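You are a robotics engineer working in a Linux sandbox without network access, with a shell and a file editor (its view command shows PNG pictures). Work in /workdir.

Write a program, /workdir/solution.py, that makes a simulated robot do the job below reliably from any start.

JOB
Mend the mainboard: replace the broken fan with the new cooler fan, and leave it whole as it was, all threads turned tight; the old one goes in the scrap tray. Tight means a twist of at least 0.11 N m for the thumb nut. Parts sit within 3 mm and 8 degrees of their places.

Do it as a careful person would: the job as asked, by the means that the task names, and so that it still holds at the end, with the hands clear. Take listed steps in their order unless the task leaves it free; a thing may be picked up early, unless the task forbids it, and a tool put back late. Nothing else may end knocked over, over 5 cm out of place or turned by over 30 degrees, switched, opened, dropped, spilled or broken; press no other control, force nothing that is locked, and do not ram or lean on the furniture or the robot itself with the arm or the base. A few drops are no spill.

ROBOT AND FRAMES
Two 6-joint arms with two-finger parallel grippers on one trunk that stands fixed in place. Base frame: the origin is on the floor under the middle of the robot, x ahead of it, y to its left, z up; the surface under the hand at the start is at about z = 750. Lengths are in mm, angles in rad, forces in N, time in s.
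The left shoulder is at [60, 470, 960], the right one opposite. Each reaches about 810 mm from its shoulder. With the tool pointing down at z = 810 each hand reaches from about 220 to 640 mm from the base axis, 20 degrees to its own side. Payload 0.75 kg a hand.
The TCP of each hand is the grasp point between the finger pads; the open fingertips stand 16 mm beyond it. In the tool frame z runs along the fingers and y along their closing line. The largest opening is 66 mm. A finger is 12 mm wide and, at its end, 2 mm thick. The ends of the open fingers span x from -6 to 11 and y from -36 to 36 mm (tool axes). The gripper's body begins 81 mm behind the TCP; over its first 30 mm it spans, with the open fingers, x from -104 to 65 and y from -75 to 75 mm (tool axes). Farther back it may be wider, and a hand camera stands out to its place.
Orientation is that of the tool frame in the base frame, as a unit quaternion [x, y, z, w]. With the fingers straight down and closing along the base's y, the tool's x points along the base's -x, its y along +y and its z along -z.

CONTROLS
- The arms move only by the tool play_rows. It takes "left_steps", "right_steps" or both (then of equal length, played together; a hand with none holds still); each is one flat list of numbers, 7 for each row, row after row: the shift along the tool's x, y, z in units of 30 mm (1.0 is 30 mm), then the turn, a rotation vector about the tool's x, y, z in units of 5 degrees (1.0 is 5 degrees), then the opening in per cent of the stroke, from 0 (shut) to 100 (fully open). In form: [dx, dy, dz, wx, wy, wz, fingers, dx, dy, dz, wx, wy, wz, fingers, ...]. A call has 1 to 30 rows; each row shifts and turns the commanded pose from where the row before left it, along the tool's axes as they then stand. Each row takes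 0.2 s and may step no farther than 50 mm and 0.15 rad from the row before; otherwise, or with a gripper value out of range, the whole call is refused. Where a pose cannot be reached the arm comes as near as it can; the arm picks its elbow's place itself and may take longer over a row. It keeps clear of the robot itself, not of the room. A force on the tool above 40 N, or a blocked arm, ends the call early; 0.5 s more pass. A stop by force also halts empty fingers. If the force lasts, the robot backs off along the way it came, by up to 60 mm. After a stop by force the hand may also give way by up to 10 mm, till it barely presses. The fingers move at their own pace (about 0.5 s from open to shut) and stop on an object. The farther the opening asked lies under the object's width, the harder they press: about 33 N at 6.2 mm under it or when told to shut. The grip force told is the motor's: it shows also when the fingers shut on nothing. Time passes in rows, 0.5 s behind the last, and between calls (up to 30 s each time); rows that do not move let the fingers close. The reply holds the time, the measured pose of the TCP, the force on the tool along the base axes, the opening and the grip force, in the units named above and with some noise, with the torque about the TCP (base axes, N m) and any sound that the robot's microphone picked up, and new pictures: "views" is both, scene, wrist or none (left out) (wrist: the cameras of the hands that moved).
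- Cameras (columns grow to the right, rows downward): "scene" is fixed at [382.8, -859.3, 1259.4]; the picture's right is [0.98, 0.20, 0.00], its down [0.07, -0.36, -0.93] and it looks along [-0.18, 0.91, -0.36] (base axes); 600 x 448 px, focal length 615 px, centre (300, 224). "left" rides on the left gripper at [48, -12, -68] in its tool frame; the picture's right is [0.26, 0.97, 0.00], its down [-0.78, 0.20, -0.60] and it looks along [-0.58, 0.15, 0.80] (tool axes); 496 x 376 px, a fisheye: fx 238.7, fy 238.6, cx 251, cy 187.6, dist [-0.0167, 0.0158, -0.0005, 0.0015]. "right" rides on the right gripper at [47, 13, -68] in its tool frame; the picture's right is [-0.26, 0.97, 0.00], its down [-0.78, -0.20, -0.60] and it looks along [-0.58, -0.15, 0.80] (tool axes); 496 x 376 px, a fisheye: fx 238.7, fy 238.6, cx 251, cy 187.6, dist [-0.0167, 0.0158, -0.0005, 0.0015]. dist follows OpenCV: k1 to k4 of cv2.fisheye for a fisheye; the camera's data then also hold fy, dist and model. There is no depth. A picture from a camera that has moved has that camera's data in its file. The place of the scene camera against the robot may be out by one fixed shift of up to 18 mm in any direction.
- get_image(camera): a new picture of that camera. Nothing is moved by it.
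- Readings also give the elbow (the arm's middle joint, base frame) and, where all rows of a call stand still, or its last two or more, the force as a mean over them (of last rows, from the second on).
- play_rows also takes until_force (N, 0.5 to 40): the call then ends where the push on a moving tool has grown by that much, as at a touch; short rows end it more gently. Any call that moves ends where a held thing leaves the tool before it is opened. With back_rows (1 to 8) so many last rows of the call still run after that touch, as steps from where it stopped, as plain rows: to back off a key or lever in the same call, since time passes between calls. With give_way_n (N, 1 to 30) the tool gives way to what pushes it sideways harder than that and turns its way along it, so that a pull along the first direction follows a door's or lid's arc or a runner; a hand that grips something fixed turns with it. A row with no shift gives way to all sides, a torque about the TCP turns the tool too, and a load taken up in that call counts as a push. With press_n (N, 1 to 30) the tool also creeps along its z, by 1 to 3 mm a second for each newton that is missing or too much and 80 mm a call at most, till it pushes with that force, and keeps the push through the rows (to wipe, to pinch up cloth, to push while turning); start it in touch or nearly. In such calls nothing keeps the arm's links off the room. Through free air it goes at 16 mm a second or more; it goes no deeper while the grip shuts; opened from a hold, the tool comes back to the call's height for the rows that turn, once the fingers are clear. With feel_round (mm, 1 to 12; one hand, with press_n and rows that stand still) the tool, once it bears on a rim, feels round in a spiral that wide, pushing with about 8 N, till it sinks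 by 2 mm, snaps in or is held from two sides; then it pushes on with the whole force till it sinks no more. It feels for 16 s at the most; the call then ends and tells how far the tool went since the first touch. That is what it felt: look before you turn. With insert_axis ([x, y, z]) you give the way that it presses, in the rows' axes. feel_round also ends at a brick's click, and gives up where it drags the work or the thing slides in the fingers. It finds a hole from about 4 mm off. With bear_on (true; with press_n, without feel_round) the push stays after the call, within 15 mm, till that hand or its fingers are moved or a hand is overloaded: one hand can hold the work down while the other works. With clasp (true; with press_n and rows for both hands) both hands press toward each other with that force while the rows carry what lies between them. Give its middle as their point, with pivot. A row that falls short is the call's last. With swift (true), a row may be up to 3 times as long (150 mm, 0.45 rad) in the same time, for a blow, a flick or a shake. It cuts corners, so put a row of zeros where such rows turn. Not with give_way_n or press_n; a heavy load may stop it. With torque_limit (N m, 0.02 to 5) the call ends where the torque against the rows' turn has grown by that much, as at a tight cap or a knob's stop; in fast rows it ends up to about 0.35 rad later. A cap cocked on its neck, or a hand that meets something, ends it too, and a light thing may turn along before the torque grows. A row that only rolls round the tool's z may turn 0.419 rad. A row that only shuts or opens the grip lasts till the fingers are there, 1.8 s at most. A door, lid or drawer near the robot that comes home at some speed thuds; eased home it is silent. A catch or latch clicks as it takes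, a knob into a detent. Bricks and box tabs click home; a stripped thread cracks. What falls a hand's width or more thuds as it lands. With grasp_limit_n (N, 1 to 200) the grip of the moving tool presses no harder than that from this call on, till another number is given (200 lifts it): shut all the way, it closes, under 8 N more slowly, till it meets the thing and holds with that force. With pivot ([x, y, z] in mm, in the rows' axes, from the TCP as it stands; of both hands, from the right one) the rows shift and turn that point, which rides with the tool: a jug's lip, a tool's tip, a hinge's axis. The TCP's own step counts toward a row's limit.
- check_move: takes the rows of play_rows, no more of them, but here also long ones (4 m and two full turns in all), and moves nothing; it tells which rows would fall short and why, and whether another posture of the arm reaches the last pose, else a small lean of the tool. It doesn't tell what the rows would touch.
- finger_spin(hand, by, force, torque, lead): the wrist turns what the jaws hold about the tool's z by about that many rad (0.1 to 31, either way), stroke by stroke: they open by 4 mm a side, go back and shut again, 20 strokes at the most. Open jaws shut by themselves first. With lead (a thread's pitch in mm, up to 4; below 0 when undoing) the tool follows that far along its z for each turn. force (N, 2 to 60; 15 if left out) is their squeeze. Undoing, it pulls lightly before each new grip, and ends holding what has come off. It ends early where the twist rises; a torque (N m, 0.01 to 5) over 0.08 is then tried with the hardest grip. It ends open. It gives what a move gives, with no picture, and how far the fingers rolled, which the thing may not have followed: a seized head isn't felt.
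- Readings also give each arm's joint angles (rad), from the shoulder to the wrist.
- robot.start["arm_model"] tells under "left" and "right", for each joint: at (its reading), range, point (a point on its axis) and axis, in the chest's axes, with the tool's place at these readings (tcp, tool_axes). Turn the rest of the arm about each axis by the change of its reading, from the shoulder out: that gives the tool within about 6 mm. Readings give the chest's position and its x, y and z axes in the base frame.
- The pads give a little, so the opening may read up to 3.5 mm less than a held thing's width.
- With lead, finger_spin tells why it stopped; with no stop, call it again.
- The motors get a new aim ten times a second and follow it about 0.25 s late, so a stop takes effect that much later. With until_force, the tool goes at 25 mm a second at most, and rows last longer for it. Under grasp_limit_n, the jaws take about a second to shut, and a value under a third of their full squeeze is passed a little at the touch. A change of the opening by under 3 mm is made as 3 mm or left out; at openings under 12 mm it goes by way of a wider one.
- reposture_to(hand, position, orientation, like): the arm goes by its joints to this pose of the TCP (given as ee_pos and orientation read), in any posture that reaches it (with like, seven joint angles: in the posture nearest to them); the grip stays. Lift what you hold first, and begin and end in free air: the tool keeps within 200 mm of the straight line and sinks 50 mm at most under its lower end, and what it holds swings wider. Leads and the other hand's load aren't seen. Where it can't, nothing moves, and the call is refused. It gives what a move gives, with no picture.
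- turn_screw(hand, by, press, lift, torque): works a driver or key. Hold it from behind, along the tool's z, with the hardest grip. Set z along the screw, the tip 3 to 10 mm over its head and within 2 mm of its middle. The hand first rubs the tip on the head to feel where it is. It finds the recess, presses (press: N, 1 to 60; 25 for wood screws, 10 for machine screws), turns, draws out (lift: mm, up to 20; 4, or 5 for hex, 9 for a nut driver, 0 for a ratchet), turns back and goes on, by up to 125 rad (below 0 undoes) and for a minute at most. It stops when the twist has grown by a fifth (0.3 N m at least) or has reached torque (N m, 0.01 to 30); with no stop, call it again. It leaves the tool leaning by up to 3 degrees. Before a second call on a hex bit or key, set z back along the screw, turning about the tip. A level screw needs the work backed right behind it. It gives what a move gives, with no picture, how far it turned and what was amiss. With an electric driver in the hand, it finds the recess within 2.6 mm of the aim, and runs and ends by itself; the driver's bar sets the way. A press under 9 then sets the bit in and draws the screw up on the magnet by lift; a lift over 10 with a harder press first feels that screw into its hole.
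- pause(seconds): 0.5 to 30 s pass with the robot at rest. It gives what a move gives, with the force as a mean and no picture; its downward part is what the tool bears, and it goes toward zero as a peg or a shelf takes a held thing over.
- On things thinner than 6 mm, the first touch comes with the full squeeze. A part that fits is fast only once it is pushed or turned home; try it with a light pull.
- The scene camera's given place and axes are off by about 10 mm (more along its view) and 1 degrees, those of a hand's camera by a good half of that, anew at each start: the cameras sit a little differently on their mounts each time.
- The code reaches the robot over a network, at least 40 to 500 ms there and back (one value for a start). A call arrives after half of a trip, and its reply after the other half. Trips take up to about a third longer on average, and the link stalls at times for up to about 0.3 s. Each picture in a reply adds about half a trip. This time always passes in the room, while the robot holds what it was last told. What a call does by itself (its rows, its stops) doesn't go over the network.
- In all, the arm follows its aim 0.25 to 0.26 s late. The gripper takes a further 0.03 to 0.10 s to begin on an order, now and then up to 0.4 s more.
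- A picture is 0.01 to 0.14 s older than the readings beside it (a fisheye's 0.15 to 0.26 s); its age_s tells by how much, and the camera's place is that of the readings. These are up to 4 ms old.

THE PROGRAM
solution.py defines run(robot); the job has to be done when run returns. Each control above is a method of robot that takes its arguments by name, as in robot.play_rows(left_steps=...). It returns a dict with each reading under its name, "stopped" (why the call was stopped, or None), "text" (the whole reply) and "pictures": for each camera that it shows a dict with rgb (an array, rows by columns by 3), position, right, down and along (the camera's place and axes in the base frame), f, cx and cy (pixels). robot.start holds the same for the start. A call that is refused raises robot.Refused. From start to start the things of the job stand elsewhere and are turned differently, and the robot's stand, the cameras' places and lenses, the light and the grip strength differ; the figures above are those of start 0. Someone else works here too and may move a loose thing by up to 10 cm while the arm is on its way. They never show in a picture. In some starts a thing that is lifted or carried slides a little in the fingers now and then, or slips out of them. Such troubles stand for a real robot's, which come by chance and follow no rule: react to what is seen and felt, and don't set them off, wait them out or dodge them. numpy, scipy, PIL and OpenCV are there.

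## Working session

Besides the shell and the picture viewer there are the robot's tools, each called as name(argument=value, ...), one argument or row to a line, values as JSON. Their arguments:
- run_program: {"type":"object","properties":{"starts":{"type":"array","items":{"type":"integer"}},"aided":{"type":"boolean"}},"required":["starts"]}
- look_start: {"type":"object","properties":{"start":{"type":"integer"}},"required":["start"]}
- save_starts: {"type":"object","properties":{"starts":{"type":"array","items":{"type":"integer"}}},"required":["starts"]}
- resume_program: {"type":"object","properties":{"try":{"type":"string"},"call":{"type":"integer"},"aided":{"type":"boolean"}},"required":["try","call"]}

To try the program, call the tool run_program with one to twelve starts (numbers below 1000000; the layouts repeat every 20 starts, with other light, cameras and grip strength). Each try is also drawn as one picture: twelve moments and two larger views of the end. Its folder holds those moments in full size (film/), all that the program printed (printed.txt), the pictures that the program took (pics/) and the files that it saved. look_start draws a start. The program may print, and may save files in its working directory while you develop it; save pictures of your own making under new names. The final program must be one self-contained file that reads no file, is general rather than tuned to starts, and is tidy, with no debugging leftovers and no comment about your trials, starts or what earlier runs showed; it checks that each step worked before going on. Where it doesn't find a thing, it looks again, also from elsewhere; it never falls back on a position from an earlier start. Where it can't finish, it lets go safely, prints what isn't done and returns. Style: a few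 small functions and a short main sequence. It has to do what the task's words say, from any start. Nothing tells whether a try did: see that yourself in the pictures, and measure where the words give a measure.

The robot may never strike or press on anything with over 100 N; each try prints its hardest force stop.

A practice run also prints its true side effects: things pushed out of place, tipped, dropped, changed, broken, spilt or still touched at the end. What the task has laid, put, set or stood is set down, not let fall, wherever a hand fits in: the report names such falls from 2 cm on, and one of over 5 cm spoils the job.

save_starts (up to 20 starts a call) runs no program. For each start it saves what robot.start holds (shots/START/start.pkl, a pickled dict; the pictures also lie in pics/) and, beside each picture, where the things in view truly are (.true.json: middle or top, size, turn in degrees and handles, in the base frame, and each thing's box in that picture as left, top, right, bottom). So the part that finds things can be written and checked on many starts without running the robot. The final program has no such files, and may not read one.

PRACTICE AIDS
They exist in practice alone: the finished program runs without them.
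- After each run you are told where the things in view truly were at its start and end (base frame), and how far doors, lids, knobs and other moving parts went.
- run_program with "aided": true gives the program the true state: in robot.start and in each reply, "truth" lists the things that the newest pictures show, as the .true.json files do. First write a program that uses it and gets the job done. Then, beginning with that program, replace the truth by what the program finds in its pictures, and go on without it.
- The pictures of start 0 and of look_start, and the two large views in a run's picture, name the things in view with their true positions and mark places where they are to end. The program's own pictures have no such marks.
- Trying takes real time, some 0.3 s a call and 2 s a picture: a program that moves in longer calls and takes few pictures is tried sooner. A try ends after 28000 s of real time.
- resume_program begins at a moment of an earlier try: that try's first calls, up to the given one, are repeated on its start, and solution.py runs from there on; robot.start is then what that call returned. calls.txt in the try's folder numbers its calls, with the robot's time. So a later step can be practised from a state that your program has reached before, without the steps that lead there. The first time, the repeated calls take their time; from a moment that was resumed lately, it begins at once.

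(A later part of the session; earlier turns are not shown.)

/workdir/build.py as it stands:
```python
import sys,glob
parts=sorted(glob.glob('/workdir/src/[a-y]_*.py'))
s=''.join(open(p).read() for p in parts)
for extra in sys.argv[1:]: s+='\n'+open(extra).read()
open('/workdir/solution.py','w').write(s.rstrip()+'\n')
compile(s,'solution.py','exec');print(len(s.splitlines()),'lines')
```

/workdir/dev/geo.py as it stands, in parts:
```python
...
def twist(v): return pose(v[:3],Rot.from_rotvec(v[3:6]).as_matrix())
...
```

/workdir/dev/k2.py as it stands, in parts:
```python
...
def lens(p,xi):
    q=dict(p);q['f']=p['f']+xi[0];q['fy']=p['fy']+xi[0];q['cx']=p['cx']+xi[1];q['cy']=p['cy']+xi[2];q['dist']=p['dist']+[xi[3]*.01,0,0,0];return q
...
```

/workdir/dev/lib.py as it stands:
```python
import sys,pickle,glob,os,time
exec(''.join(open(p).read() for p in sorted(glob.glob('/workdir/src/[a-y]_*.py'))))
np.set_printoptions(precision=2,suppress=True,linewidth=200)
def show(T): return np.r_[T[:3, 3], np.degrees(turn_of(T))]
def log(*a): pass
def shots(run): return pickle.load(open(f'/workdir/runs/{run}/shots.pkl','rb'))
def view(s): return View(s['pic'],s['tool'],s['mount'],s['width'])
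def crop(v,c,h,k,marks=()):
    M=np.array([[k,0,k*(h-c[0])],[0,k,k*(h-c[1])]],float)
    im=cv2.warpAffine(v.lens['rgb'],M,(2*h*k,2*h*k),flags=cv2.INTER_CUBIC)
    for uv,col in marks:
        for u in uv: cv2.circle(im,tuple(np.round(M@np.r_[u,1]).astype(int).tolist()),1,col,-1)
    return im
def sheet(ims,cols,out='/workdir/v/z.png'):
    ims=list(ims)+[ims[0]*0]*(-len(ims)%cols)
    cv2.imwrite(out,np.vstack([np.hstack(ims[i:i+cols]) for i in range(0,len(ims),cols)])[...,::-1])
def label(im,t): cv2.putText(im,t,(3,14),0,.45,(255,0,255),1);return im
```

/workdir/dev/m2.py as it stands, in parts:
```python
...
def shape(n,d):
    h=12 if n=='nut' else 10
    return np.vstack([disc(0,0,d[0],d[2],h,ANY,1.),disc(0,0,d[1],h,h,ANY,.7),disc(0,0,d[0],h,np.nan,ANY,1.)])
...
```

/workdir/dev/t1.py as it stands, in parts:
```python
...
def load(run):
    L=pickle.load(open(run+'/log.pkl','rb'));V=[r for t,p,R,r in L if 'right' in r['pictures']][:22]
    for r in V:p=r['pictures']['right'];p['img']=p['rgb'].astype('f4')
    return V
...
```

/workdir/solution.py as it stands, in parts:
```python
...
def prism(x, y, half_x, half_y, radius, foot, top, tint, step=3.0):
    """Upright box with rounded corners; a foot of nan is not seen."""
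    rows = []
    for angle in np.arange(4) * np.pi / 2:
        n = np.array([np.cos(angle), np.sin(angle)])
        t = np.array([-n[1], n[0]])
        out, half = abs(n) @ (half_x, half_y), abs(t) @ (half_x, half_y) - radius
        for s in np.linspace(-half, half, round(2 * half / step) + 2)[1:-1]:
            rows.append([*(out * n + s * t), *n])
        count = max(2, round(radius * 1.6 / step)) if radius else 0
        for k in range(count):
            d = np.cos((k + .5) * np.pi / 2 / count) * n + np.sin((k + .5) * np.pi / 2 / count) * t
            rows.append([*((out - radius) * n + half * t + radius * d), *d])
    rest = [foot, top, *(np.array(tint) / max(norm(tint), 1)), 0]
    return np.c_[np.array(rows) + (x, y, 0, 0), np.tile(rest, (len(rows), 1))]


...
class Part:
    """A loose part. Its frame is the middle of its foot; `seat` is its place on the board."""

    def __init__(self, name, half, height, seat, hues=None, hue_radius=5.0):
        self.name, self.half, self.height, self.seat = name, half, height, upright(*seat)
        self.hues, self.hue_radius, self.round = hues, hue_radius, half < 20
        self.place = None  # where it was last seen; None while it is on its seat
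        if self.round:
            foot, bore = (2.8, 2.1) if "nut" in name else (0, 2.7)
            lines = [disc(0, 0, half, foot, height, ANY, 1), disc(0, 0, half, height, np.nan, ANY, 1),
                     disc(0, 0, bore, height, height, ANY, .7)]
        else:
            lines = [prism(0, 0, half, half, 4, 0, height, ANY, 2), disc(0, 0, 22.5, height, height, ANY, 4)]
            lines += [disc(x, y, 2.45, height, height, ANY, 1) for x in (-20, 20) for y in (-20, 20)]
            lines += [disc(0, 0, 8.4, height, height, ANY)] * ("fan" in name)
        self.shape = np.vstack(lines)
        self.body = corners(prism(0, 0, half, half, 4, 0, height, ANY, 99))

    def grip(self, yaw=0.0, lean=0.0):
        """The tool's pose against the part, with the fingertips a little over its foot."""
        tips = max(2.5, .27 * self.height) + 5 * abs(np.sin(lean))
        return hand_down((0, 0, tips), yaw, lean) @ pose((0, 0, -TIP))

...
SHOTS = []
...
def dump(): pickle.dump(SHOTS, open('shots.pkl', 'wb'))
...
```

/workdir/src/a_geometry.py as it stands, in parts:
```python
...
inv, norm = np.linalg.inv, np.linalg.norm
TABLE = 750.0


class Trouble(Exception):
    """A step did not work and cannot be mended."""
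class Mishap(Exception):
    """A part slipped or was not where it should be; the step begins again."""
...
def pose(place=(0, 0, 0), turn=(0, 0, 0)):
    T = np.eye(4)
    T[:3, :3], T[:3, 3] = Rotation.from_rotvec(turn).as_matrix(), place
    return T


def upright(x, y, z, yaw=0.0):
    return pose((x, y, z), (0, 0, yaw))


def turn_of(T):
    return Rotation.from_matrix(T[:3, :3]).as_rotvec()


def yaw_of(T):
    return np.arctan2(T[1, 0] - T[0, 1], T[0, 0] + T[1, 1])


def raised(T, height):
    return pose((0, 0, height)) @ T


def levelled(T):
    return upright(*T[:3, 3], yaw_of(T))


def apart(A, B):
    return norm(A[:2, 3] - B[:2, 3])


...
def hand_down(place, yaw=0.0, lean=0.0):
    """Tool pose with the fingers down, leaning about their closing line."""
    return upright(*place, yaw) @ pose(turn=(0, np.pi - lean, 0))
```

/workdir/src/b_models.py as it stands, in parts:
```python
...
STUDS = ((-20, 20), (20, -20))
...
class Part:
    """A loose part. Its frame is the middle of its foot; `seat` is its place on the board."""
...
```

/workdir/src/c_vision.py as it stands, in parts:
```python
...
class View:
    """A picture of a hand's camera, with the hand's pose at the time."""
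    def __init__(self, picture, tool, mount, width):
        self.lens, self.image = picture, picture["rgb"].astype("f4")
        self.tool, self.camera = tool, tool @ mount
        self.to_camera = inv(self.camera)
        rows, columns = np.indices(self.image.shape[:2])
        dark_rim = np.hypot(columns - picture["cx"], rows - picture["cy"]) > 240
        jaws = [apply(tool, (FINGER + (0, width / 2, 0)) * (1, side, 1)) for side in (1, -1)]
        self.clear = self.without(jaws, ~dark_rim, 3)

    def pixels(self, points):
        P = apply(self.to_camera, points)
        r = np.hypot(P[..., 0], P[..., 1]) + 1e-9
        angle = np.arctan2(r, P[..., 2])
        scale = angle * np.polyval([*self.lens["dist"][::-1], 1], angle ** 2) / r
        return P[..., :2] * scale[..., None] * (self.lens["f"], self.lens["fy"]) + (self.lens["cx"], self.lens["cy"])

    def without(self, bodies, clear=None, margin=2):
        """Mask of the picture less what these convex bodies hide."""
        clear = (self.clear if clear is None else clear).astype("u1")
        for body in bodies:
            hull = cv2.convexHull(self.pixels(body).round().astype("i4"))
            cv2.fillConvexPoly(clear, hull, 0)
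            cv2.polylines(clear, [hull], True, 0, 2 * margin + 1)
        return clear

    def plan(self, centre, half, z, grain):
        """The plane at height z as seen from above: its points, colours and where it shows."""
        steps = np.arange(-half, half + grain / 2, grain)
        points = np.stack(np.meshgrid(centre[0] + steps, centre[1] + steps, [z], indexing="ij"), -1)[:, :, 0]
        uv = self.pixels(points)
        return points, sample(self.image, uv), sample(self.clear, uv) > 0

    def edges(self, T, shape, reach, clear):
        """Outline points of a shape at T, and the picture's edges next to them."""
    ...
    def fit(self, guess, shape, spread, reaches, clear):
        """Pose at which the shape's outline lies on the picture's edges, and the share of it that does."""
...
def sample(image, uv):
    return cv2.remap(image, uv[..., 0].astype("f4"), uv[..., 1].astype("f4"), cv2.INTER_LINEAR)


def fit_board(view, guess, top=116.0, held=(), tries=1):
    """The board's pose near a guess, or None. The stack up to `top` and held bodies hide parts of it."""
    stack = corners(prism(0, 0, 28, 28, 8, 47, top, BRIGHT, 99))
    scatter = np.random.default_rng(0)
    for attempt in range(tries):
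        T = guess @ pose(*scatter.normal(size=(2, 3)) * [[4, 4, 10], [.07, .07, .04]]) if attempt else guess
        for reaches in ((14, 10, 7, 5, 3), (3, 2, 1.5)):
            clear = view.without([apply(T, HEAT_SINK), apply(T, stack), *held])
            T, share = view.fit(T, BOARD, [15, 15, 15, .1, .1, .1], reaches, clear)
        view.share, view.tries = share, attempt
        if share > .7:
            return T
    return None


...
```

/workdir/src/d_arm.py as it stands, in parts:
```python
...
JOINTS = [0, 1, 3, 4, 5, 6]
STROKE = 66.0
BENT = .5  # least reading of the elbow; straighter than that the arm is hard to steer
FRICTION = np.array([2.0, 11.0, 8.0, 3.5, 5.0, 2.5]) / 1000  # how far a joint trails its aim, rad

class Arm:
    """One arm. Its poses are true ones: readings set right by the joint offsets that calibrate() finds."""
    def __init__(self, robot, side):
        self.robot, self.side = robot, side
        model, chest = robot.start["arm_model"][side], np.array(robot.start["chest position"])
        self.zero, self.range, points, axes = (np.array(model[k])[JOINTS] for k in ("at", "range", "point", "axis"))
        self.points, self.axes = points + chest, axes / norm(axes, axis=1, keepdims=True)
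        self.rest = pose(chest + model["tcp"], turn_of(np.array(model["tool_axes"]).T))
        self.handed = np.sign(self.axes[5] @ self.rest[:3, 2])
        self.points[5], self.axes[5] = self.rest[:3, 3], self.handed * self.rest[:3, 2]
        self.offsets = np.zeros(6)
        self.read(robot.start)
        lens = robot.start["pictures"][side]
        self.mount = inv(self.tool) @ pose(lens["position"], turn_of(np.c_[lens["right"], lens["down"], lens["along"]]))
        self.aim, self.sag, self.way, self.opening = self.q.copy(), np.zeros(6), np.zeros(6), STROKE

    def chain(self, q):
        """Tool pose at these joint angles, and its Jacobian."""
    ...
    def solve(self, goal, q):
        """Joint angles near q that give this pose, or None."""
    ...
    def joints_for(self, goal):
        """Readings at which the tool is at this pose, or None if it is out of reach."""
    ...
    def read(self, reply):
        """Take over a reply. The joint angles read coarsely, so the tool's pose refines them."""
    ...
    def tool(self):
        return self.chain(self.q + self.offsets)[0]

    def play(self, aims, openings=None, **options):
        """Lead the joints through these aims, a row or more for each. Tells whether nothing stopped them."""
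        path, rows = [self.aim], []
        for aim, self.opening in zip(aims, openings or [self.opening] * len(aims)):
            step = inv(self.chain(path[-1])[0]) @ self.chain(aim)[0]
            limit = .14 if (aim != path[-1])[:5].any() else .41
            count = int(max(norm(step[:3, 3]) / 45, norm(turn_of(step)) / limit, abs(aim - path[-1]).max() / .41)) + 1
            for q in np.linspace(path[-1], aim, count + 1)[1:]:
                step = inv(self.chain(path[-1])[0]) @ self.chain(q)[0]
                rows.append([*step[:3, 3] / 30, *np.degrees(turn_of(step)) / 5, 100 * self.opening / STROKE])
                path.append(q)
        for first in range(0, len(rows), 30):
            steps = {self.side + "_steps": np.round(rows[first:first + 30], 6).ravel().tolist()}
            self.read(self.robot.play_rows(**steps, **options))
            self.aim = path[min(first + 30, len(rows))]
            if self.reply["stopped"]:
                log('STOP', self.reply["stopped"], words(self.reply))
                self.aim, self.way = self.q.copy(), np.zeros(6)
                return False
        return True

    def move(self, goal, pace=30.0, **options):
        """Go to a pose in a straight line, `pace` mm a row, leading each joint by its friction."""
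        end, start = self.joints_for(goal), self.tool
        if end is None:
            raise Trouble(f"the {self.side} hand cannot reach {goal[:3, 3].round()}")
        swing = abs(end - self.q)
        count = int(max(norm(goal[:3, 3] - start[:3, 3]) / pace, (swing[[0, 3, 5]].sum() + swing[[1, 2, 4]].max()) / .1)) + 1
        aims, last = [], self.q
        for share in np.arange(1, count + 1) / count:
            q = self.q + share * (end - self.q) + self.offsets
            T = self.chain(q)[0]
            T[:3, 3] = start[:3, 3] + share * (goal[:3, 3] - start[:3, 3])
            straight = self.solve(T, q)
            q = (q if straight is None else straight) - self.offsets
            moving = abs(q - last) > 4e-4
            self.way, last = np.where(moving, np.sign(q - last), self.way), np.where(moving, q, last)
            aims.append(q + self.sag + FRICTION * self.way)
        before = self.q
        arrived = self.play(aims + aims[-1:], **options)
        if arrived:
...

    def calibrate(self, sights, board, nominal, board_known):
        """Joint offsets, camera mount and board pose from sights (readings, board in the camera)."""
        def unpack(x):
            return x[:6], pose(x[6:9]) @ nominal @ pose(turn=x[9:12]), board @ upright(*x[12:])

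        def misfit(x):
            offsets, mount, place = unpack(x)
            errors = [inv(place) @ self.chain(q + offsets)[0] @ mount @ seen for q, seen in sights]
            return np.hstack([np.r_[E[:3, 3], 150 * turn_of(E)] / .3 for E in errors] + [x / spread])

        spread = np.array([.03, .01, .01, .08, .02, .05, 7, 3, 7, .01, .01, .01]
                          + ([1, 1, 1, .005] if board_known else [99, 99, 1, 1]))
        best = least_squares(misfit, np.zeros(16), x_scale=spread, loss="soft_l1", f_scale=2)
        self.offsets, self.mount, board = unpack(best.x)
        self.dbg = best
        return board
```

View /workdir/v/z.png

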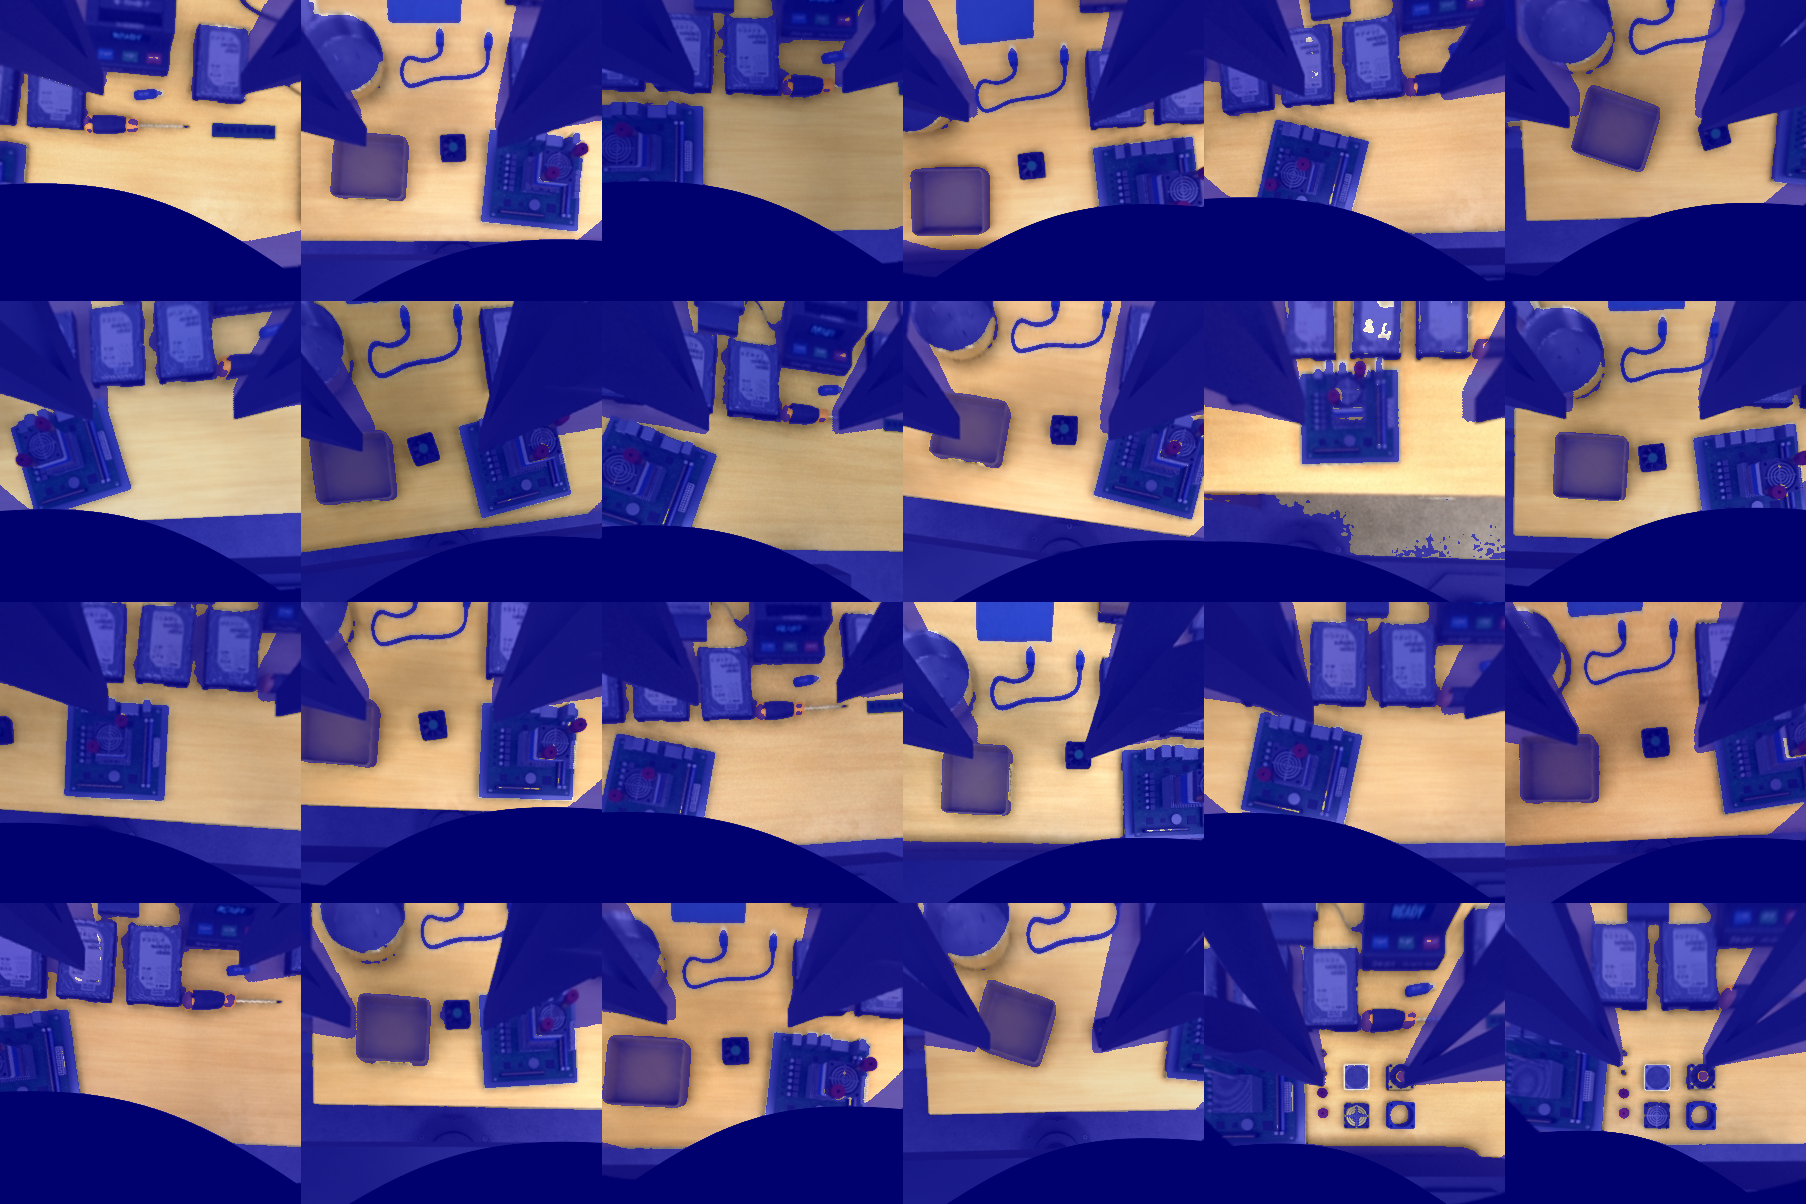

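View /workdir/v/z2.png

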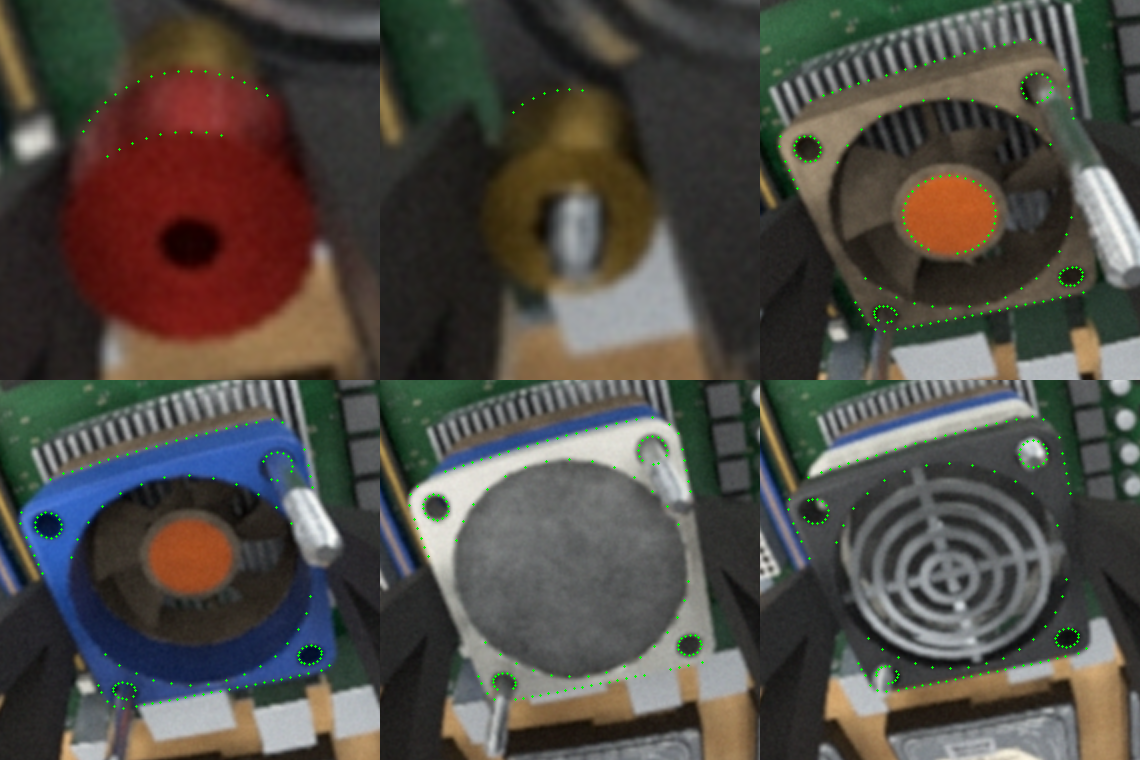

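```bash
cd /workdir && cat > dev/t6.py <<'E'
exec(open('/workdir/dev/lib.py').read())
p=Part('nut',9,12,(20,-20,103.6))
ims=[]
for run in('017_start0','018_start0'):
  b=upright(293.7,-151.6,750.4)
  for k,s in enumerate(shots(run)[:9]):
    v=view(s);b2=fit_board(v,b,121,(),10)
    if b2 is None: continue
    b=b2;out=[]
    for g in (0,2.3,4.6):
        T,sh=v.fit(raised(b@p.seat,g),p.shape,[.3,.3,3,.005,.005,1e-4],(7,5,3,2,1.5),v.clear*0+1)
        out+=[sh,(inv(b@p.seat)@T)[2,3]]
    print(run,k,'exp %.1f'%max(0,4.6-.62*k),np.array(out))
for run in ('013_start0','013_start21','013_start25'):
  for k,s in enumerate([s for s in shots(run) if s['tag']=='nut above']):
    v=view(s);b=s['board'];seat=upright(*STUDS[k],103.6);out=[]
    for g in (0,2.3,4.6):
        T,sh=v.fit(raised(b@seat,g),p.shape,[.3,.3,3,.005,.005,1e-4],(7,5,3,2,1.5),v.clear*0+1)
        out+=[sh,(inv(b@seat)@T)[2,3]]
    print(run,k,np.array(out))
E
python3 dev/t6.py
```

```text
017_start0 0 exp 4.6 [0.83 3.87 0.83 3.92 0.82 3.98]
017_start0 1 exp 4.0 [0.85 4.48 0.85 4.5  0.85 4.54]
017_start0 2 exp 3.4 [0.78 3.51 0.79 3.59 0.8  3.62]
017_start0 3 exp 2.7 [0.81 3.03 0.81 3.08 0.82 3.13]
017_start0 4 exp 2.1 [0.88 2.74 0.89 2.77 0.89 2.82]
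017_start0 5 exp 1.5 [0.76 1.5  0.76 1.54 0.77 1.62]
017_start0 6 exp 0.9 [0.83 1.18 0.84 1.24 0.85 1.28]
017_start0 7 exp 0.3 [0.89 1.05 0.88 1.11 0.41 6.81]
017_start0 8 exp 0.0 [0.87 0.65 0.88 0.71 0.89 0.77]
018_start0 0 exp 4.6 [0.81 3.85 0.81 3.92 0.81 3.98]
018_start0 1 exp 4.0 [0.78 4.2  0.8  4.25 0.83 4.31]
018_start0 2 exp 3.4 [0.81 3.48 0.81 3.52 0.8  3.55]
018_start0 3 exp 2.7 [0.8  3.28 0.82 3.32 0.82 3.35]
018_start0 4 exp 2.1 [0.75 2.24 0.76 2.3  0.78 2.33]
018_start0 5 exp 1.5 [0.86 2.03 0.85 2.08 0.85 2.12]
018_start0 6 exp 0.9 [0.79 1.08 0.81 1.15 0.85 1.2 ]
018_start0 7 exp 0.3 [0.79 0.34 0.78 0.36 0.34 5.68]
018_start0 8 exp 0.0 [0.76 0.32 0.77 0.33 0.76 0.38]
013_start0 0 [0.75 0.34 0.75 0.44 0.74 0.51]
013_start0 1 [ 0.73 -0.19  0.73 -0.09  0.73 -0.01]
013_start21 0 [0.83 0.13 0.84 0.18 0.84 0.24]
013_start21 1 [ 0.86 -0.41  0.85 -0.37  0.85 -0.34]
013_start25 0 [0.85 0.22 0.86 0.33 0.85 0.42]
013_start25 1 [ 0.81 -0.14  0.81 -0.08  0.82 -0.01]
```

```bash
cd /workdir && cat > src/b_models.py <<'E'

# ---------------------------------------------------------------- shapes of the things
# A shape is a table of edge points: x, y, outward normal, foot and top height,
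# the colour direction in which the inside is brighter, and a flag for thin lines.

ANY, BRIGHT, GOLD = (0, 0, 0), (1, .5, 1), (1, .7, -.3)


def prism(x, y, half_x, half_y, radius, foot, top, tint=ANY, step=3.0):
    """Upright box with rounded corners; a foot of nan is not seen."""
    rows = []
    for angle in np.arange(4) * np.pi / 2:
        n = np.array([np.cos(angle), np.sin(angle)])
        t = np.array([-n[1], n[0]])
        out, half = abs(n) @ (half_x, half_y), abs(t) @ (half_x, half_y) - radius
        for s in np.linspace(-half, half, round(2 * half / step) + 2)[1:-1]:
            rows.append([*(out * n + s * t), *n])
        count = max(2, round(radius * 1.6 / step)) if radius else 0
        for k in range(count):
            d = np.cos((k + .5) * np.pi / 2 / count) * n + np.sin((k + .5) * np.pi / 2 / count) * t
            rows.append([*((out - radius) * n + half * t + radius * d), *d])
    rest = [foot, top, *(np.array(tint) / max(norm(tint), 1)), 0]
    return np.c_[np.array(rows) + (x, y, 0, 0), np.tile(rest, (len(rows), 1))]


def disc(x, y, radius, foot, top, tint=ANY, step=1.0):
    return prism(x, y, radius, radius, radius, foot, top, tint, step)


def stripe(a, b, z, tint, count=20):
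    t = np.subtract(b, a) / norm(np.subtract(b, a))
    rest = [-t[1], t[0], z, z, *(np.array(tint) / norm(tint)), 1]
    return np.c_[np.linspace(a, b, count), np.tile(rest, (count, 1))]


def block(half, radius, foot, top):
    """Corners of a square block with rounded edges."""
    outline = prism(0, 0, half, half, radius, foot, top, step=99)
    return np.vstack([outline[:, [0, 1, 4]], outline[:, [0, 1, 5]]])


# The mainboard on its mat, about the foot of the fan stack.
BOARD = np.vstack(
    [prism(.1, 0, 94.8, 99.75, 0, np.nan, 8.1, (-1, 0, 1), 5),
     prism(.2, 0, 84.8, 84.8, 0, 16.7, 17.4, (-1, -.4, -1), 5),
     prism(-3.95, -77.9, 26.1, 5.05, 0, np.nan, 30.8, BRIGHT),
     disc(-51.8, 0, 10.6, np.nan, 21.7, BRIGHT, 3),
     stripe((-72, -16), (-72, 66), 28.6, GOLD)]
    + [stripe((-60, y), (50, y), 23.75, GOLD) for y in (-65.9, -55.9)]
    + [prism(x, y, 2.75, 2.8, 0, np.nan, 27.7, BRIGHT) for x in (-67.2, 55.6) for y in (-65.9, -55.9)]
    + [disc(-26 + 12.48 * k, 61.9, 3.35, 26.5, 26.5, BRIGHT, 3) for k in range(6)]
    + [prism(x, y, half, half, 0, 17.6, 19.1, (.5, -1, .3))
       for x, y, half in ((-54.75, -34.95, 8.9), (-53.25, 25.4, 4.4), (-52.8, 52.9, 6.95))]
    + [prism(74.9, y, 11.1, half, 0, top, top, BRIGHT) for y, half, top in
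       ((-56, 7, 47.6), (-24, 16, 30.6), (9.9, 9, 45.6), (34.9, 9, 45.6), (57.9, 8, 33.6))])
# What stands in the hand's way on it: middle, half sizes and top.
BOARD_BOXES = ((0, 0, 95, 100, 18), (-4, -78, 26, 5, 31), (-6, -61, 64, 9, 28), (-72, 25, 5, 45, 29),
               (5, 55, 36, 12, 27), (75, 2, 11, 65, 48), (0, 0, 31, 31, 121))
STUDS, STUD_TOP = ((-20, 20), (20, -20)), 110.6
TRAY = np.vstack([prism(0, 0, 65, 60, 8, 0, 30, step=4), prism(0, 0, 62, 57, 5, 30, 30, step=4)])
TRAY_FLOOR = 4.0

# Corners round one finger with the jaws shut, and points of the gripper's body, in the tool frame.
TIP = 16.0
FINGER = np.array([(6, 0, TIP), (-4, 0, TIP), (6, 2, TIP), (-4, 2, TIP), (16, 8, -11), (-14, 0, -17), (25, 0, -38),
                   (25, 14, -38), (-25, 0, -50), (-25, 14, -50), (32, 0, -48), (32, 18, -48)], float)
GRIPPER = np.array([(x, y, -81) for x in np.linspace(-104, 65, 6) for y in np.linspace(-75, 75, 5)]
                   + [(x, y, -60) for x in (35, 70) for y in (-35, 0, 35)])


def fingers(width):
    return [(FINGER + (0, width / 2, 0)) * (1, side, 1) for side in (1, -1)]


class Part:
    """A loose part. Its frame is the middle of its foot; `seat` is its place on the board."""

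    def __init__(self, name, half, height, seat, hues=None, hue_radius=5.0, seated=True):
        self.name, self.half, self.height, self.seat = name, half, height, upright(*seat)
        self.hues, self.hue_radius = hues, hue_radius
        self.round, self.threaded = half < 20, "nut" in name
        self.opening = min(2 * half + 13, 64)
        self.body = block(half, 4, 0, height)
        self.seated, self.place, self.found = seated, None, False  # `place` is where it lies when off its seat
        if self.round:
            foot, bore = (2.8, 2.1) if self.threaded else (0, 2.7)
            lines = [disc(0, 0, half, foot, height), disc(0, 0, half, height, np.nan),
                     disc(0, 0, bore, height, height, step=.7)]
        else:
            lines = [prism(0, 0, half, half, 4, 0, height, step=2), disc(0, 0, 22.5, height, height, step=4)]
            lines += [disc(x, y, 2.45, height, height) for x in (-20, 20) for y in (-20, 20)]
            lines += [disc(0, 0, 8.4, height, height, step=1.5)] * ("fan" in name)
        self.shape = np.vstack(lines)

    def grip(self, yaw=0.0, lean=0.0):
        """The tool's pose against the part, with the fingertips a little over its foot."""
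        tips = max(2.5, .27 * self.height) + 5 * abs(np.sin(lean))
        return hand_down((0, 0, tips), yaw, lean) @ pose((0, 0, -TIP))
E
python3 - <<'E'
p='/workdir/src/c_vision.py';s=open(p).read()
s=s.replace('''        jaws = [apply(tool, (FINGER + (0, width / 2, 0)) * (1, side, 1)) for side in (1, -1)]
        self.clear = self.without(jaws, ~dark_rim, 3)
''','''        self.whole = (~dark_rim).astype("u1")
        self.clear = self.without([apply(tool, finger) for finger in fingers(width)], self.whole, 3)
''')
s=s.replace('''        clear = (self.clear if clear is None else clear).astype("u1")
''','''        clear = (self.clear if clear is None else clear).copy()
''')
s=s[:s.index('def fit_board')]+'''def largest_patch(points, mask):
    """Middle, side lengths and turn of the rectangle round the largest patch of a mask."""
    mask = cv2.morphologyEx(mask.astype("u1"), cv2.MORPH_CLOSE, np.ones((9, 9)))
    count, labels, stats, _ = cv2.connectedComponentsWithStats(mask)
    if count < 2:
        return (0, 0), (0, 0), 0
    middle, sides, degrees = cv2.minAreaRect(points[labels == 1 + stats[1:, 4].argmax()][:, :2].astype("f4"))
    return middle, sides, np.radians((degrees + 45) % 90 - 45)


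def fit_board(view, guess, hidden=(), tries=5):
    """The board's pose near a guess, or None."""
    heat_sink, stack = block(31, 1, 18, 47.6), block(28, 8, 47, 118)
    for attempt in range(tries):
        T = guess @ pose(*DICE.normal(size=(2, 3)) * [[4, 4, 10], [.07, .07, .04]]) if attempt else guess
        for reaches in ((14, 10, 7, 5, 3), (3, 2, 1.5)):
            clear = view.without([apply(T, heat_sink), apply(T, stack), *hidden])
            T, share = view.fit(T, BOARD, [15, 15, 15, .1, .1, .1], reaches, clear)
        if share > .7:
            log('  board', share, attempt, show(inv(guess) @ T))
            return T
    return None


def search_board(view):
    """The board's pose from the largest green patch of the picture, or None."""
    points, colours, shown = view.plan(view.tool[:2, 3], 400, TABLE + 17, 2)
    red, green, blue = np.moveaxis(colours, 2, 0)
    middle, sides, yaw = largest_patch(points, shown & (green > 1.25 * red + 5) & (green > 1.1 * blue))
    for quarter in (0, 1, -1, 2) if min(sides) > 100 else ():
        board = fit_board(view, upright(*middle, TABLE, yaw + quarter * np.pi / 2), tries=40)
        if board is not None:
            return board
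    return None


def fit_tray(view, guess, hidden=()):
    """The tray's pose near a guess, or None."""
    T, share = view.fit(guess, TRAY, [15, 15, 2, .01, .01, .1], (14, 10, 7, 5, 3), view.without(hidden))
    floor = sample(view.image, view.pixels(apply(T, disc(0, 0, 45, 0, TRAY_FLOOR)[:, [0, 1, 5]]))[None])
    log('  tray', share, yellow(floor).mean(), show(T))
    return levelled(T) if share > .45 and yellow(floor).mean() > .25 else None


def yellow(colours):
    red, green, blue = np.moveaxis(colours, 2, 0)
    return (blue < .45 * red) & (green > .65 * red) & (green < 1.05 * red) & (red > 50)


def search_tray(view, middle):
    """The tray's pose from the largest yellow patch of the picture, or None."""
    points, colours, shown = view.plan(middle, 280, TABLE + 20, 2)
    middle, sides, yaw = largest_patch(points, shown & yellow(colours))
    log('  yellow', middle, sides, yaw)
    for quarter in (0, 1) if 105 < min(sides) and max(sides) < 175 else ():
        tray = fit_tray(view, upright(*middle, TABLE, yaw + quarter * np.pi / 2))
        if tray is not None:
            return tray
    return None


def has_colour(view, part, T):
    """Whether the top of a part at T shows in the part's colour."""
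    ring = apply(T, disc(0, 0, part.hue_radius, 0, part.height)[:, [0, 1, 5]])
    colour = np.median(sample(view.image, view.pixels(ring)[None]), 1, keepdims=True)
    hue, saturation, _ = cv2.cvtColor(colour, cv2.COLOR_RGB2HSV)[0, 0]
    log('    hue', part.name, hue, saturation)
    if part.hues is None:
        return saturation < .3
    return saturation > .15 and (hue - part.hues[0]) % 360 < part.hues[1] - part.hues[0]


def fit_part(view, part, guess, spread, tries=1):
    """A part's pose near a guess, or None."""
    best, best_share = None, .5
    for attempt in range(tries):
        T = guess @ pose(*np.reshape(DICE.normal(size=6) * spread, (2, 3))) if attempt else guess
        T, share = view.fit(T, part.shape, spread, (6, 4, 3, 2, 1.5), view.whole)
        if share > best_share:
            best, best_share = T, share
        if share > .7:
            break
    log('  fit', part.name, share, best_share, attempt, None if best is None else show(inv(guess) @ best))
    return best if best is not None and has_colour(view, part, best) else None


def likely_places(view, part, near, reach):
    """Poses of a part lying about as high as `near` at which its outline matches the picture, the best first."""
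    points, colours, shown = view.plan(near[:2, 3], reach + 35, near[2, 3] + part.height, 1)
    slope = (cv2.Sobel(colours, -1, 0, 1) + 1j * cv2.Sobel(colours, -1, 1, 0)) / 8
    field = shown * (slope ** 2).sum(2) / ((abs(slope) ** 2).sum(2) + 40)
    yaws = yaw_of(near) + np.radians([0] if part.round else np.arange(-45, 45, 5))
    scores = []
    for yaw in yaws:
        spot, normal = (part.shape[:, :4].copy().view(complex) * np.exp(1j * yaw)).T
        stencil = np.zeros((71, 71), complex)
        np.add.at(stencil, (35 + spot.real.round().astype(int), 35 + spot.imag.round().astype(int)), normal ** 2)
        scores.append(sum(cv2.filter2D(f(field).astype("f4"), -1, f(stencil).astype("f4")) for f in (np.real, np.imag)))
    score, turn = np.max(scores, 0) / len(part.shape), np.argmax(scores, 0)
    peaks = np.argwhere((score == cv2.dilate(score, np.ones((15, 15)))) & (score > .3))
    log('  peaks', np.sort(score[tuple(peaks.T)])[::-1][:3])
    return [upright(*points[i, j, :2], near[2, 3], yaws[turn[i, j]])
            for i, j in sorted(peaks, key=lambda peak: -score[tuple(peak)])[:20]]


def bare_spots(view, wish, radius):
    """Points of the bench with this much bare wood round them; roomy ones near the wished one first."""
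    points, colours, shown = view.plan(wish, 280, TABLE, 2)
    red, green, blue = np.moveaxis(cv2.blur(colours, (3, 3)) + 1, 2, 0)
    warmth = red / blue - 1
    wood = shown & (warmth > .1) & (warmth < 1.4) & (green < 1.02 * red) & (green > .62 * red)
    if wood.any():
        wood &= (red > .6 * np.median(red[wood])) & (warmth > .35 * np.median(warmth[wood]))
    room = 2 * cv2.distanceTransform(np.pad(wood, 1).astype("u1"), cv2.DIST_L2, 5)[1:-1:4, 1:-1:4]
    spots, room = points[::4, ::4][room > radius, :2], room[room > radius]
    return spots[np.argsort(norm(spots - wish, axis=1) - 5 * np.minimum(room, radius + 14))]
'''
open(p,'w').write(s)
p='/workdir/src/a_geometry.py';s=open(p).read()
s=s.replace("TABLE = 750.0\n","TABLE = 750.0\nDICE = np.random.default_rng(0)\n")
open(p,'w').write(s)

p='/workdir/src/d_arm.py';s=open(p).read()
s=s.replace('''self.q.copy(), np.zeros(6), np.zeros(6), STROKE
''','''self.q.copy(), np.zeros(6), np.zeros(6), STROKE
        self.load, self.held = None, None  # the part in the fingers, and its pose in the tool frame
''')
a=s.index('    def play(');b=s.index('    def calibrate(')
s=s[:a]+'''    def play(self, aims, openings=None, **options):
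        """Lead the joints through these aims, a row or more for each."""
        path, rows = [self.aim], []
        for aim, self.opening in zip(aims, openings or [self.opening] * len(aims)):
            step = inv(self.chain(path[-1])[0]) @ self.chain(aim)[0]
            limit = .14 if (aim != path[-1])[:5].any() else .41
            count = int(max(norm(step[:3, 3]) / 45, norm(turn_of(step)) / limit, abs(aim - path[-1]).max() / .41)) + 1
            for q in np.linspace(path[-1], aim, count + 1)[1:]:
                step = inv(self.chain(path[-1])[0]) @ self.chain(q)[0]
                rows.append([*step[:3, 3] / 30, *np.degrees(turn_of(step)) / 5, 100 * self.opening / STROKE])
                path.append(q)
        for first in range(0, len(rows), 30):
            steps = {self.side + "_steps": np.round(rows[first:first + 30], 6).ravel().tolist()}
            self.read(self.robot.play_rows(**steps, **options))
            self.aim = path[min(first + 30, len(rows))]
            if self.reply["stopped"]:
                self.aim, self.way = self.q.copy(), np.zeros(6)
                raise Mishap(self.reply["stopped"])
        if self.load and not self.grips(self.load):
            raise Mishap(f"the {self.load.name} has slipped")

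    def grips(self, part):
        return abs(self.width + 1 - 2 * part.half) < 3

    def move(self, goal, pace=30.0, touching=False):
        """Go to a pose in a straight line, `pace` mm a row, leading each joint by its sag and friction."""
        end, start, before = self.joints_for(goal), self.tool, self.q
        if end is None:
            raise Mishap(f"the {self.side} hand cannot reach {goal[:3, 3].round()}")
        swing = abs(end - self.q)
        turning = swing[[0, 3, 5]].sum() + swing[[1, 2, 4]].max()
        count = int(max(norm(goal[:3, 3] - start[:3, 3]) / pace, turning / .1)) + 1
        aims, last = [], self.q
        for share in np.arange(1, count + 1) / count:
            q = self.q + share * (end - self.q) + self.offsets
            T = self.chain(q)[0]
            T[:3, 3] = start[:3, 3] + share * (goal[:3, 3] - start[:3, 3])
            straight = self.solve(T, q)
            q = (q if straight is None else straight) - self.offsets
            moving = abs(q - last) > 4e-4
            self.way, last = np.where(moving, np.sign(q - last), self.way), np.where(moving, q, last)
            aims.append(q + self.sag + FRICTION * self.way)
        self.play(aims + aims[-1:])
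        if not touching:
            slid = (self.q - before) * self.way > .002
            self.sag += .7 * slid * (self.aim - self.q - FRICTION * self.way - self.sag)

    def settle(self, goal, within=1.0, pace=30.0):
        """Go to a pose and make up for what the soft joints leave."""
        self.move(goal, pace)
        end = self.joints_for(goal)
        for count in range(12):
            T, J = self.chain(self.q + self.offsets)
            if norm(T[:3, 3] - goal[:3, 3]) < within and norm(turn_of(inv(T) @ goal)) < within / 50:
                break
            if norm(self.reply[self.side + "_contact_force"]) > 25:
                raise Mishap(f"something is in the {self.side} hand's way")
            error = end - self.q
            error *= abs(error) * np.maximum(norm(J[:3], axis=0), 60) > .5 * within
            way = np.where(error != 0, np.sign(error), self.way)
            self.play([self.aim + .7 * error + .6 * FRICTION * (way - self.way)] * 2)
            self.way = way
        log('  settled', count, (self.tool - goal)[:3, 3])

    def travel(self, goal):
        """Go to a pose, over the top of the stack if it is more than a step aside."""
        if apart(self.tool, goal) > 15 or norm(turn_of(inv(self.tool) @ goal)) > .4:
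            for T in (self.tool, goal):
                if T[2, 3] < CLEAR - 8:
                    self.move(raised(T, CLEAR - T[2, 3]))
        self.move(goal)

    def reaches(self, goal):
        """Whether the hand can come down to this pose and a little round it."""
        out = goal[:2, 3] - self.points[0, :2]
        far = pose((*8 * out / norm(out), 0)) @ goal
        return all(self.joints_for(T) is not None for T in (far, raised(far, CLEAR - goal[2, 3])))

    def eased(self, roll=None):
        """The aim that leaves no pull on the joints, so that they stay put; with the wrist turned to `roll`."""
        aim = self.aim - FRICTION * self.way
        self.way = np.zeros(6)
        return aim if roll is None else np.r_[aim[:5], roll]

    def jaws(self, opening):
        aim = self.eased()
        self.play([aim, aim], [self.opening, opening])

    def let_go(self, opening):
        """Stop pressing and open the fingers."""
        self.load, self.way = None, np.zeros(6)
        self.play([self.q + self.sag] * 3, [self.opening, self.opening, opening])

    def look(self):
        self.play([self.eased()], views="wrist")
        return View(self.reply["pictures"][self.side], self.tool, self.mount, self.width)

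'''+s[b:]
s=s.replace("        self.dbg = best\n        return board\n","        log('  calibration', np.degrees(self.offsets), best.x[6:9], np.median(abs(best.fun[:-16])), best.fun[:-16].std())\n        return board\n")
s=s.replace("STROKE = 66.0\n","STROKE = 66.0\nCLEAR = TABLE + 155  # height of the TCP on its way\n")
open(p,'w').write(s)
E
cat > src/e_calibrate.py <<'E'


# ---------------------------------------------------------------- getting to know the arms

HOME = {"left": hand_down((330, 400, 1000)), "right": hand_down((330, -500, 1000))}
SIGHTS = ((0, 0, 0), (0, .4, 0), (0, 0, 1.2), (0, 0, 2.4), (-1, .35, .3), (1, .35, -.3), (0, 0, -2.4), (0, 0, -1.2))


def look_at(arm, target, distance, swing=0.0, lean=0.0, roll=0.0):
    """A view of the target from a pose within reach, or None."""
    heading = np.arctan2(*(target[:2] - arm.points[0, :2])[::-1])
    for more in np.arange(0, 1.01, .1):
        T = upright(*target, heading) @ pose(turn=(0, -more, 0)) @ hand_down((0, 0, 0), swing, lean * (1 - .6 * more))
        T = T @ pose(turn=(0, 0, roll)) @ pose(-arm.mount[:3, 3] - (distance + 230 * more) * np.array([-.25, 0, .97]))
        if T[2, 3] > CLEAR + 5 and arm.joints_for(T) is not None:
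            arm.travel(T)
            return arm.look()
    return None


def find_board(arm):
    """Look for the board from several places."""
    for x, y in ((340, -200), (430, -300), (290, -150), (430, -130), (320, -400)):
        arm.travel(hand_down((x, y, 1010), lean=-.25))
        view = arm.look()
        board = search_board(view)
        if board is not None:
            return view, board
    raise Trouble("the mainboard is not to be seen")


def calibrate(arm, board, sights):
    """Look at the board from all round to learn the arm's errors. Returns the board's pose."""
    nominal, known = arm.mount, not sights
    for sight in SIGHTS:
        if sights:
            board = arm.calibrate(sights, board, nominal, known)
        view = look_at(arm, apply(board, (0, 0, 20)), 225, *sight)
        if view is not None:
            seen = fit_board(view, board, tries=20)
            seen = search_board(view) if seen is None else seen
            if seen is not None:
                sights.append((arm.q, view.to_camera @ seen))
    if len(sights) < 5:
        raise Trouble(f"the {arm.side} hand's camera cannot make out the mainboard")
    return arm.calibrate(sights, board, nominal, known)
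E
cat > src/f_bench.py <<'E'


# ---------------------------------------------------------------- the bench

MIDDLE = np.array([300.0, 0.0])  # both hands reach the bench about here
ROUND_ABOUT = np.array([(0, 0), (70, 110), (70, -110), (-50, 150), (-50, -150), (160, 0), (60, 280), (60, -280)])


class Bench:
    """The two arms and what they know of the things."""

    def __init__(self, robot):
        self.left, self.right = Arm(robot, "left"), Arm(robot, "right")
        self.board = self.tray = None
        self.old_fan = Part("broken fan", 25, 15, (0, 0, 47.6), (5, 45))
        self.new_fan = Part("cooler fan", 25, 15, (0, 0, 47.6), (95, 175), seated=False)
        self.covers = [Part("air duct", 25, 14, (0, 0, 62.6), (195, 255), 24),
                       Part("dust filter", 25, 9, (0, 0, 76.6)), Part("grille", 25, 8, (0, 0, 85.6))]
        self.covers += [Part("spacer", 6.5, 10, (*stud, 93.6), (30, 75), 4.6) for stud in STUDS]
        self.covers += [Part("thumb nut", 9, 12, (*stud, 103.6), (-25, 16)) for stud in STUDS]

    def use(self, arm):
        """Get the other arm out of this one's way."""
        other = self.left if arm is self.right else self.right
        if apart(other.tool, HOME[other.side]) > 60:
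            other.travel(HOME[other.side])
        return arm

    def nearer_arm(self, point):
        return self.use(self.left if point[1] > 0 else self.right)

    def get_ready(self):
        """Find the board, and calibrate both arms on it."""
        view, seen = find_board(self.use(self.right))
        board = upright(*seen[:2, 3], TABLE, yaw_of(seen))
        self.board = calibrate(self.right, board, [(self.right.q, view.to_camera @ seen)])
        calibrate(self.use(self.left), self.board, [])
        self.new_fan.place = upright(*MIDDLE + (100, 40), self.board[2, 3], yaw_of(self.board))

    def lying(self, but=None):
        return [part for part in (self.old_fan, self.new_fan, *self.covers)
                if part is not but and part.found and not part.seated]

    def where(self, part):
        return levelled(self.board) @ part.seat if part.seated else part.place

    def see_board(self, arm, view):
        """Take the board's pose from a view; if it has been moved away, find it again."""
        hidden = [apply(view.tool @ arm.held, arm.load.body)] if arm.load else []
        seen = fit_board(view, self.board, hidden)
        if seen is None:
            self.board = None
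            raise Mishap("the mainboard is not where it was")
        self.board = seen

    def see_part(self, view, part, reach):
        """Look for a part lying within reach of its last place, and note where it is."""
        for guess in likely_places(view, part, part.place, reach):
            if all(apart(guess, other.place) > other.half for other in self.lying(part)):
                seen = fit_part(view, part, guess, [3, 3, .7 if part.round else 2, .01, .01, 1e-4 if part.round else .05])
                if seen is not None:
                    part.place, part.found = levelled(seen), True
                    log('seen', part.name, show(part.place))
                    return True
        part.found = False
        return False

    def views_round(self, place, distance):
        for shift in ROUND_ABOUT:
            target = np.r_[place[:2, 3] + shift, TABLE]
            view = look_at(self.nearer_arm(target), target, distance)
            if view is not None:
                yield view, target[:2]

    def find_part(self, part):
        """Make sure that a part's place is known, looking further and further round its last one."""
        if not (part.seated or part.found):
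            if not any(self.see_part(view, part, 260) for view, _ in self.views_round(part.place, 240)):
                raise Trouble(f"the {part.name} is not to be seen")

    def find_tray(self):
        if self.tray is None:
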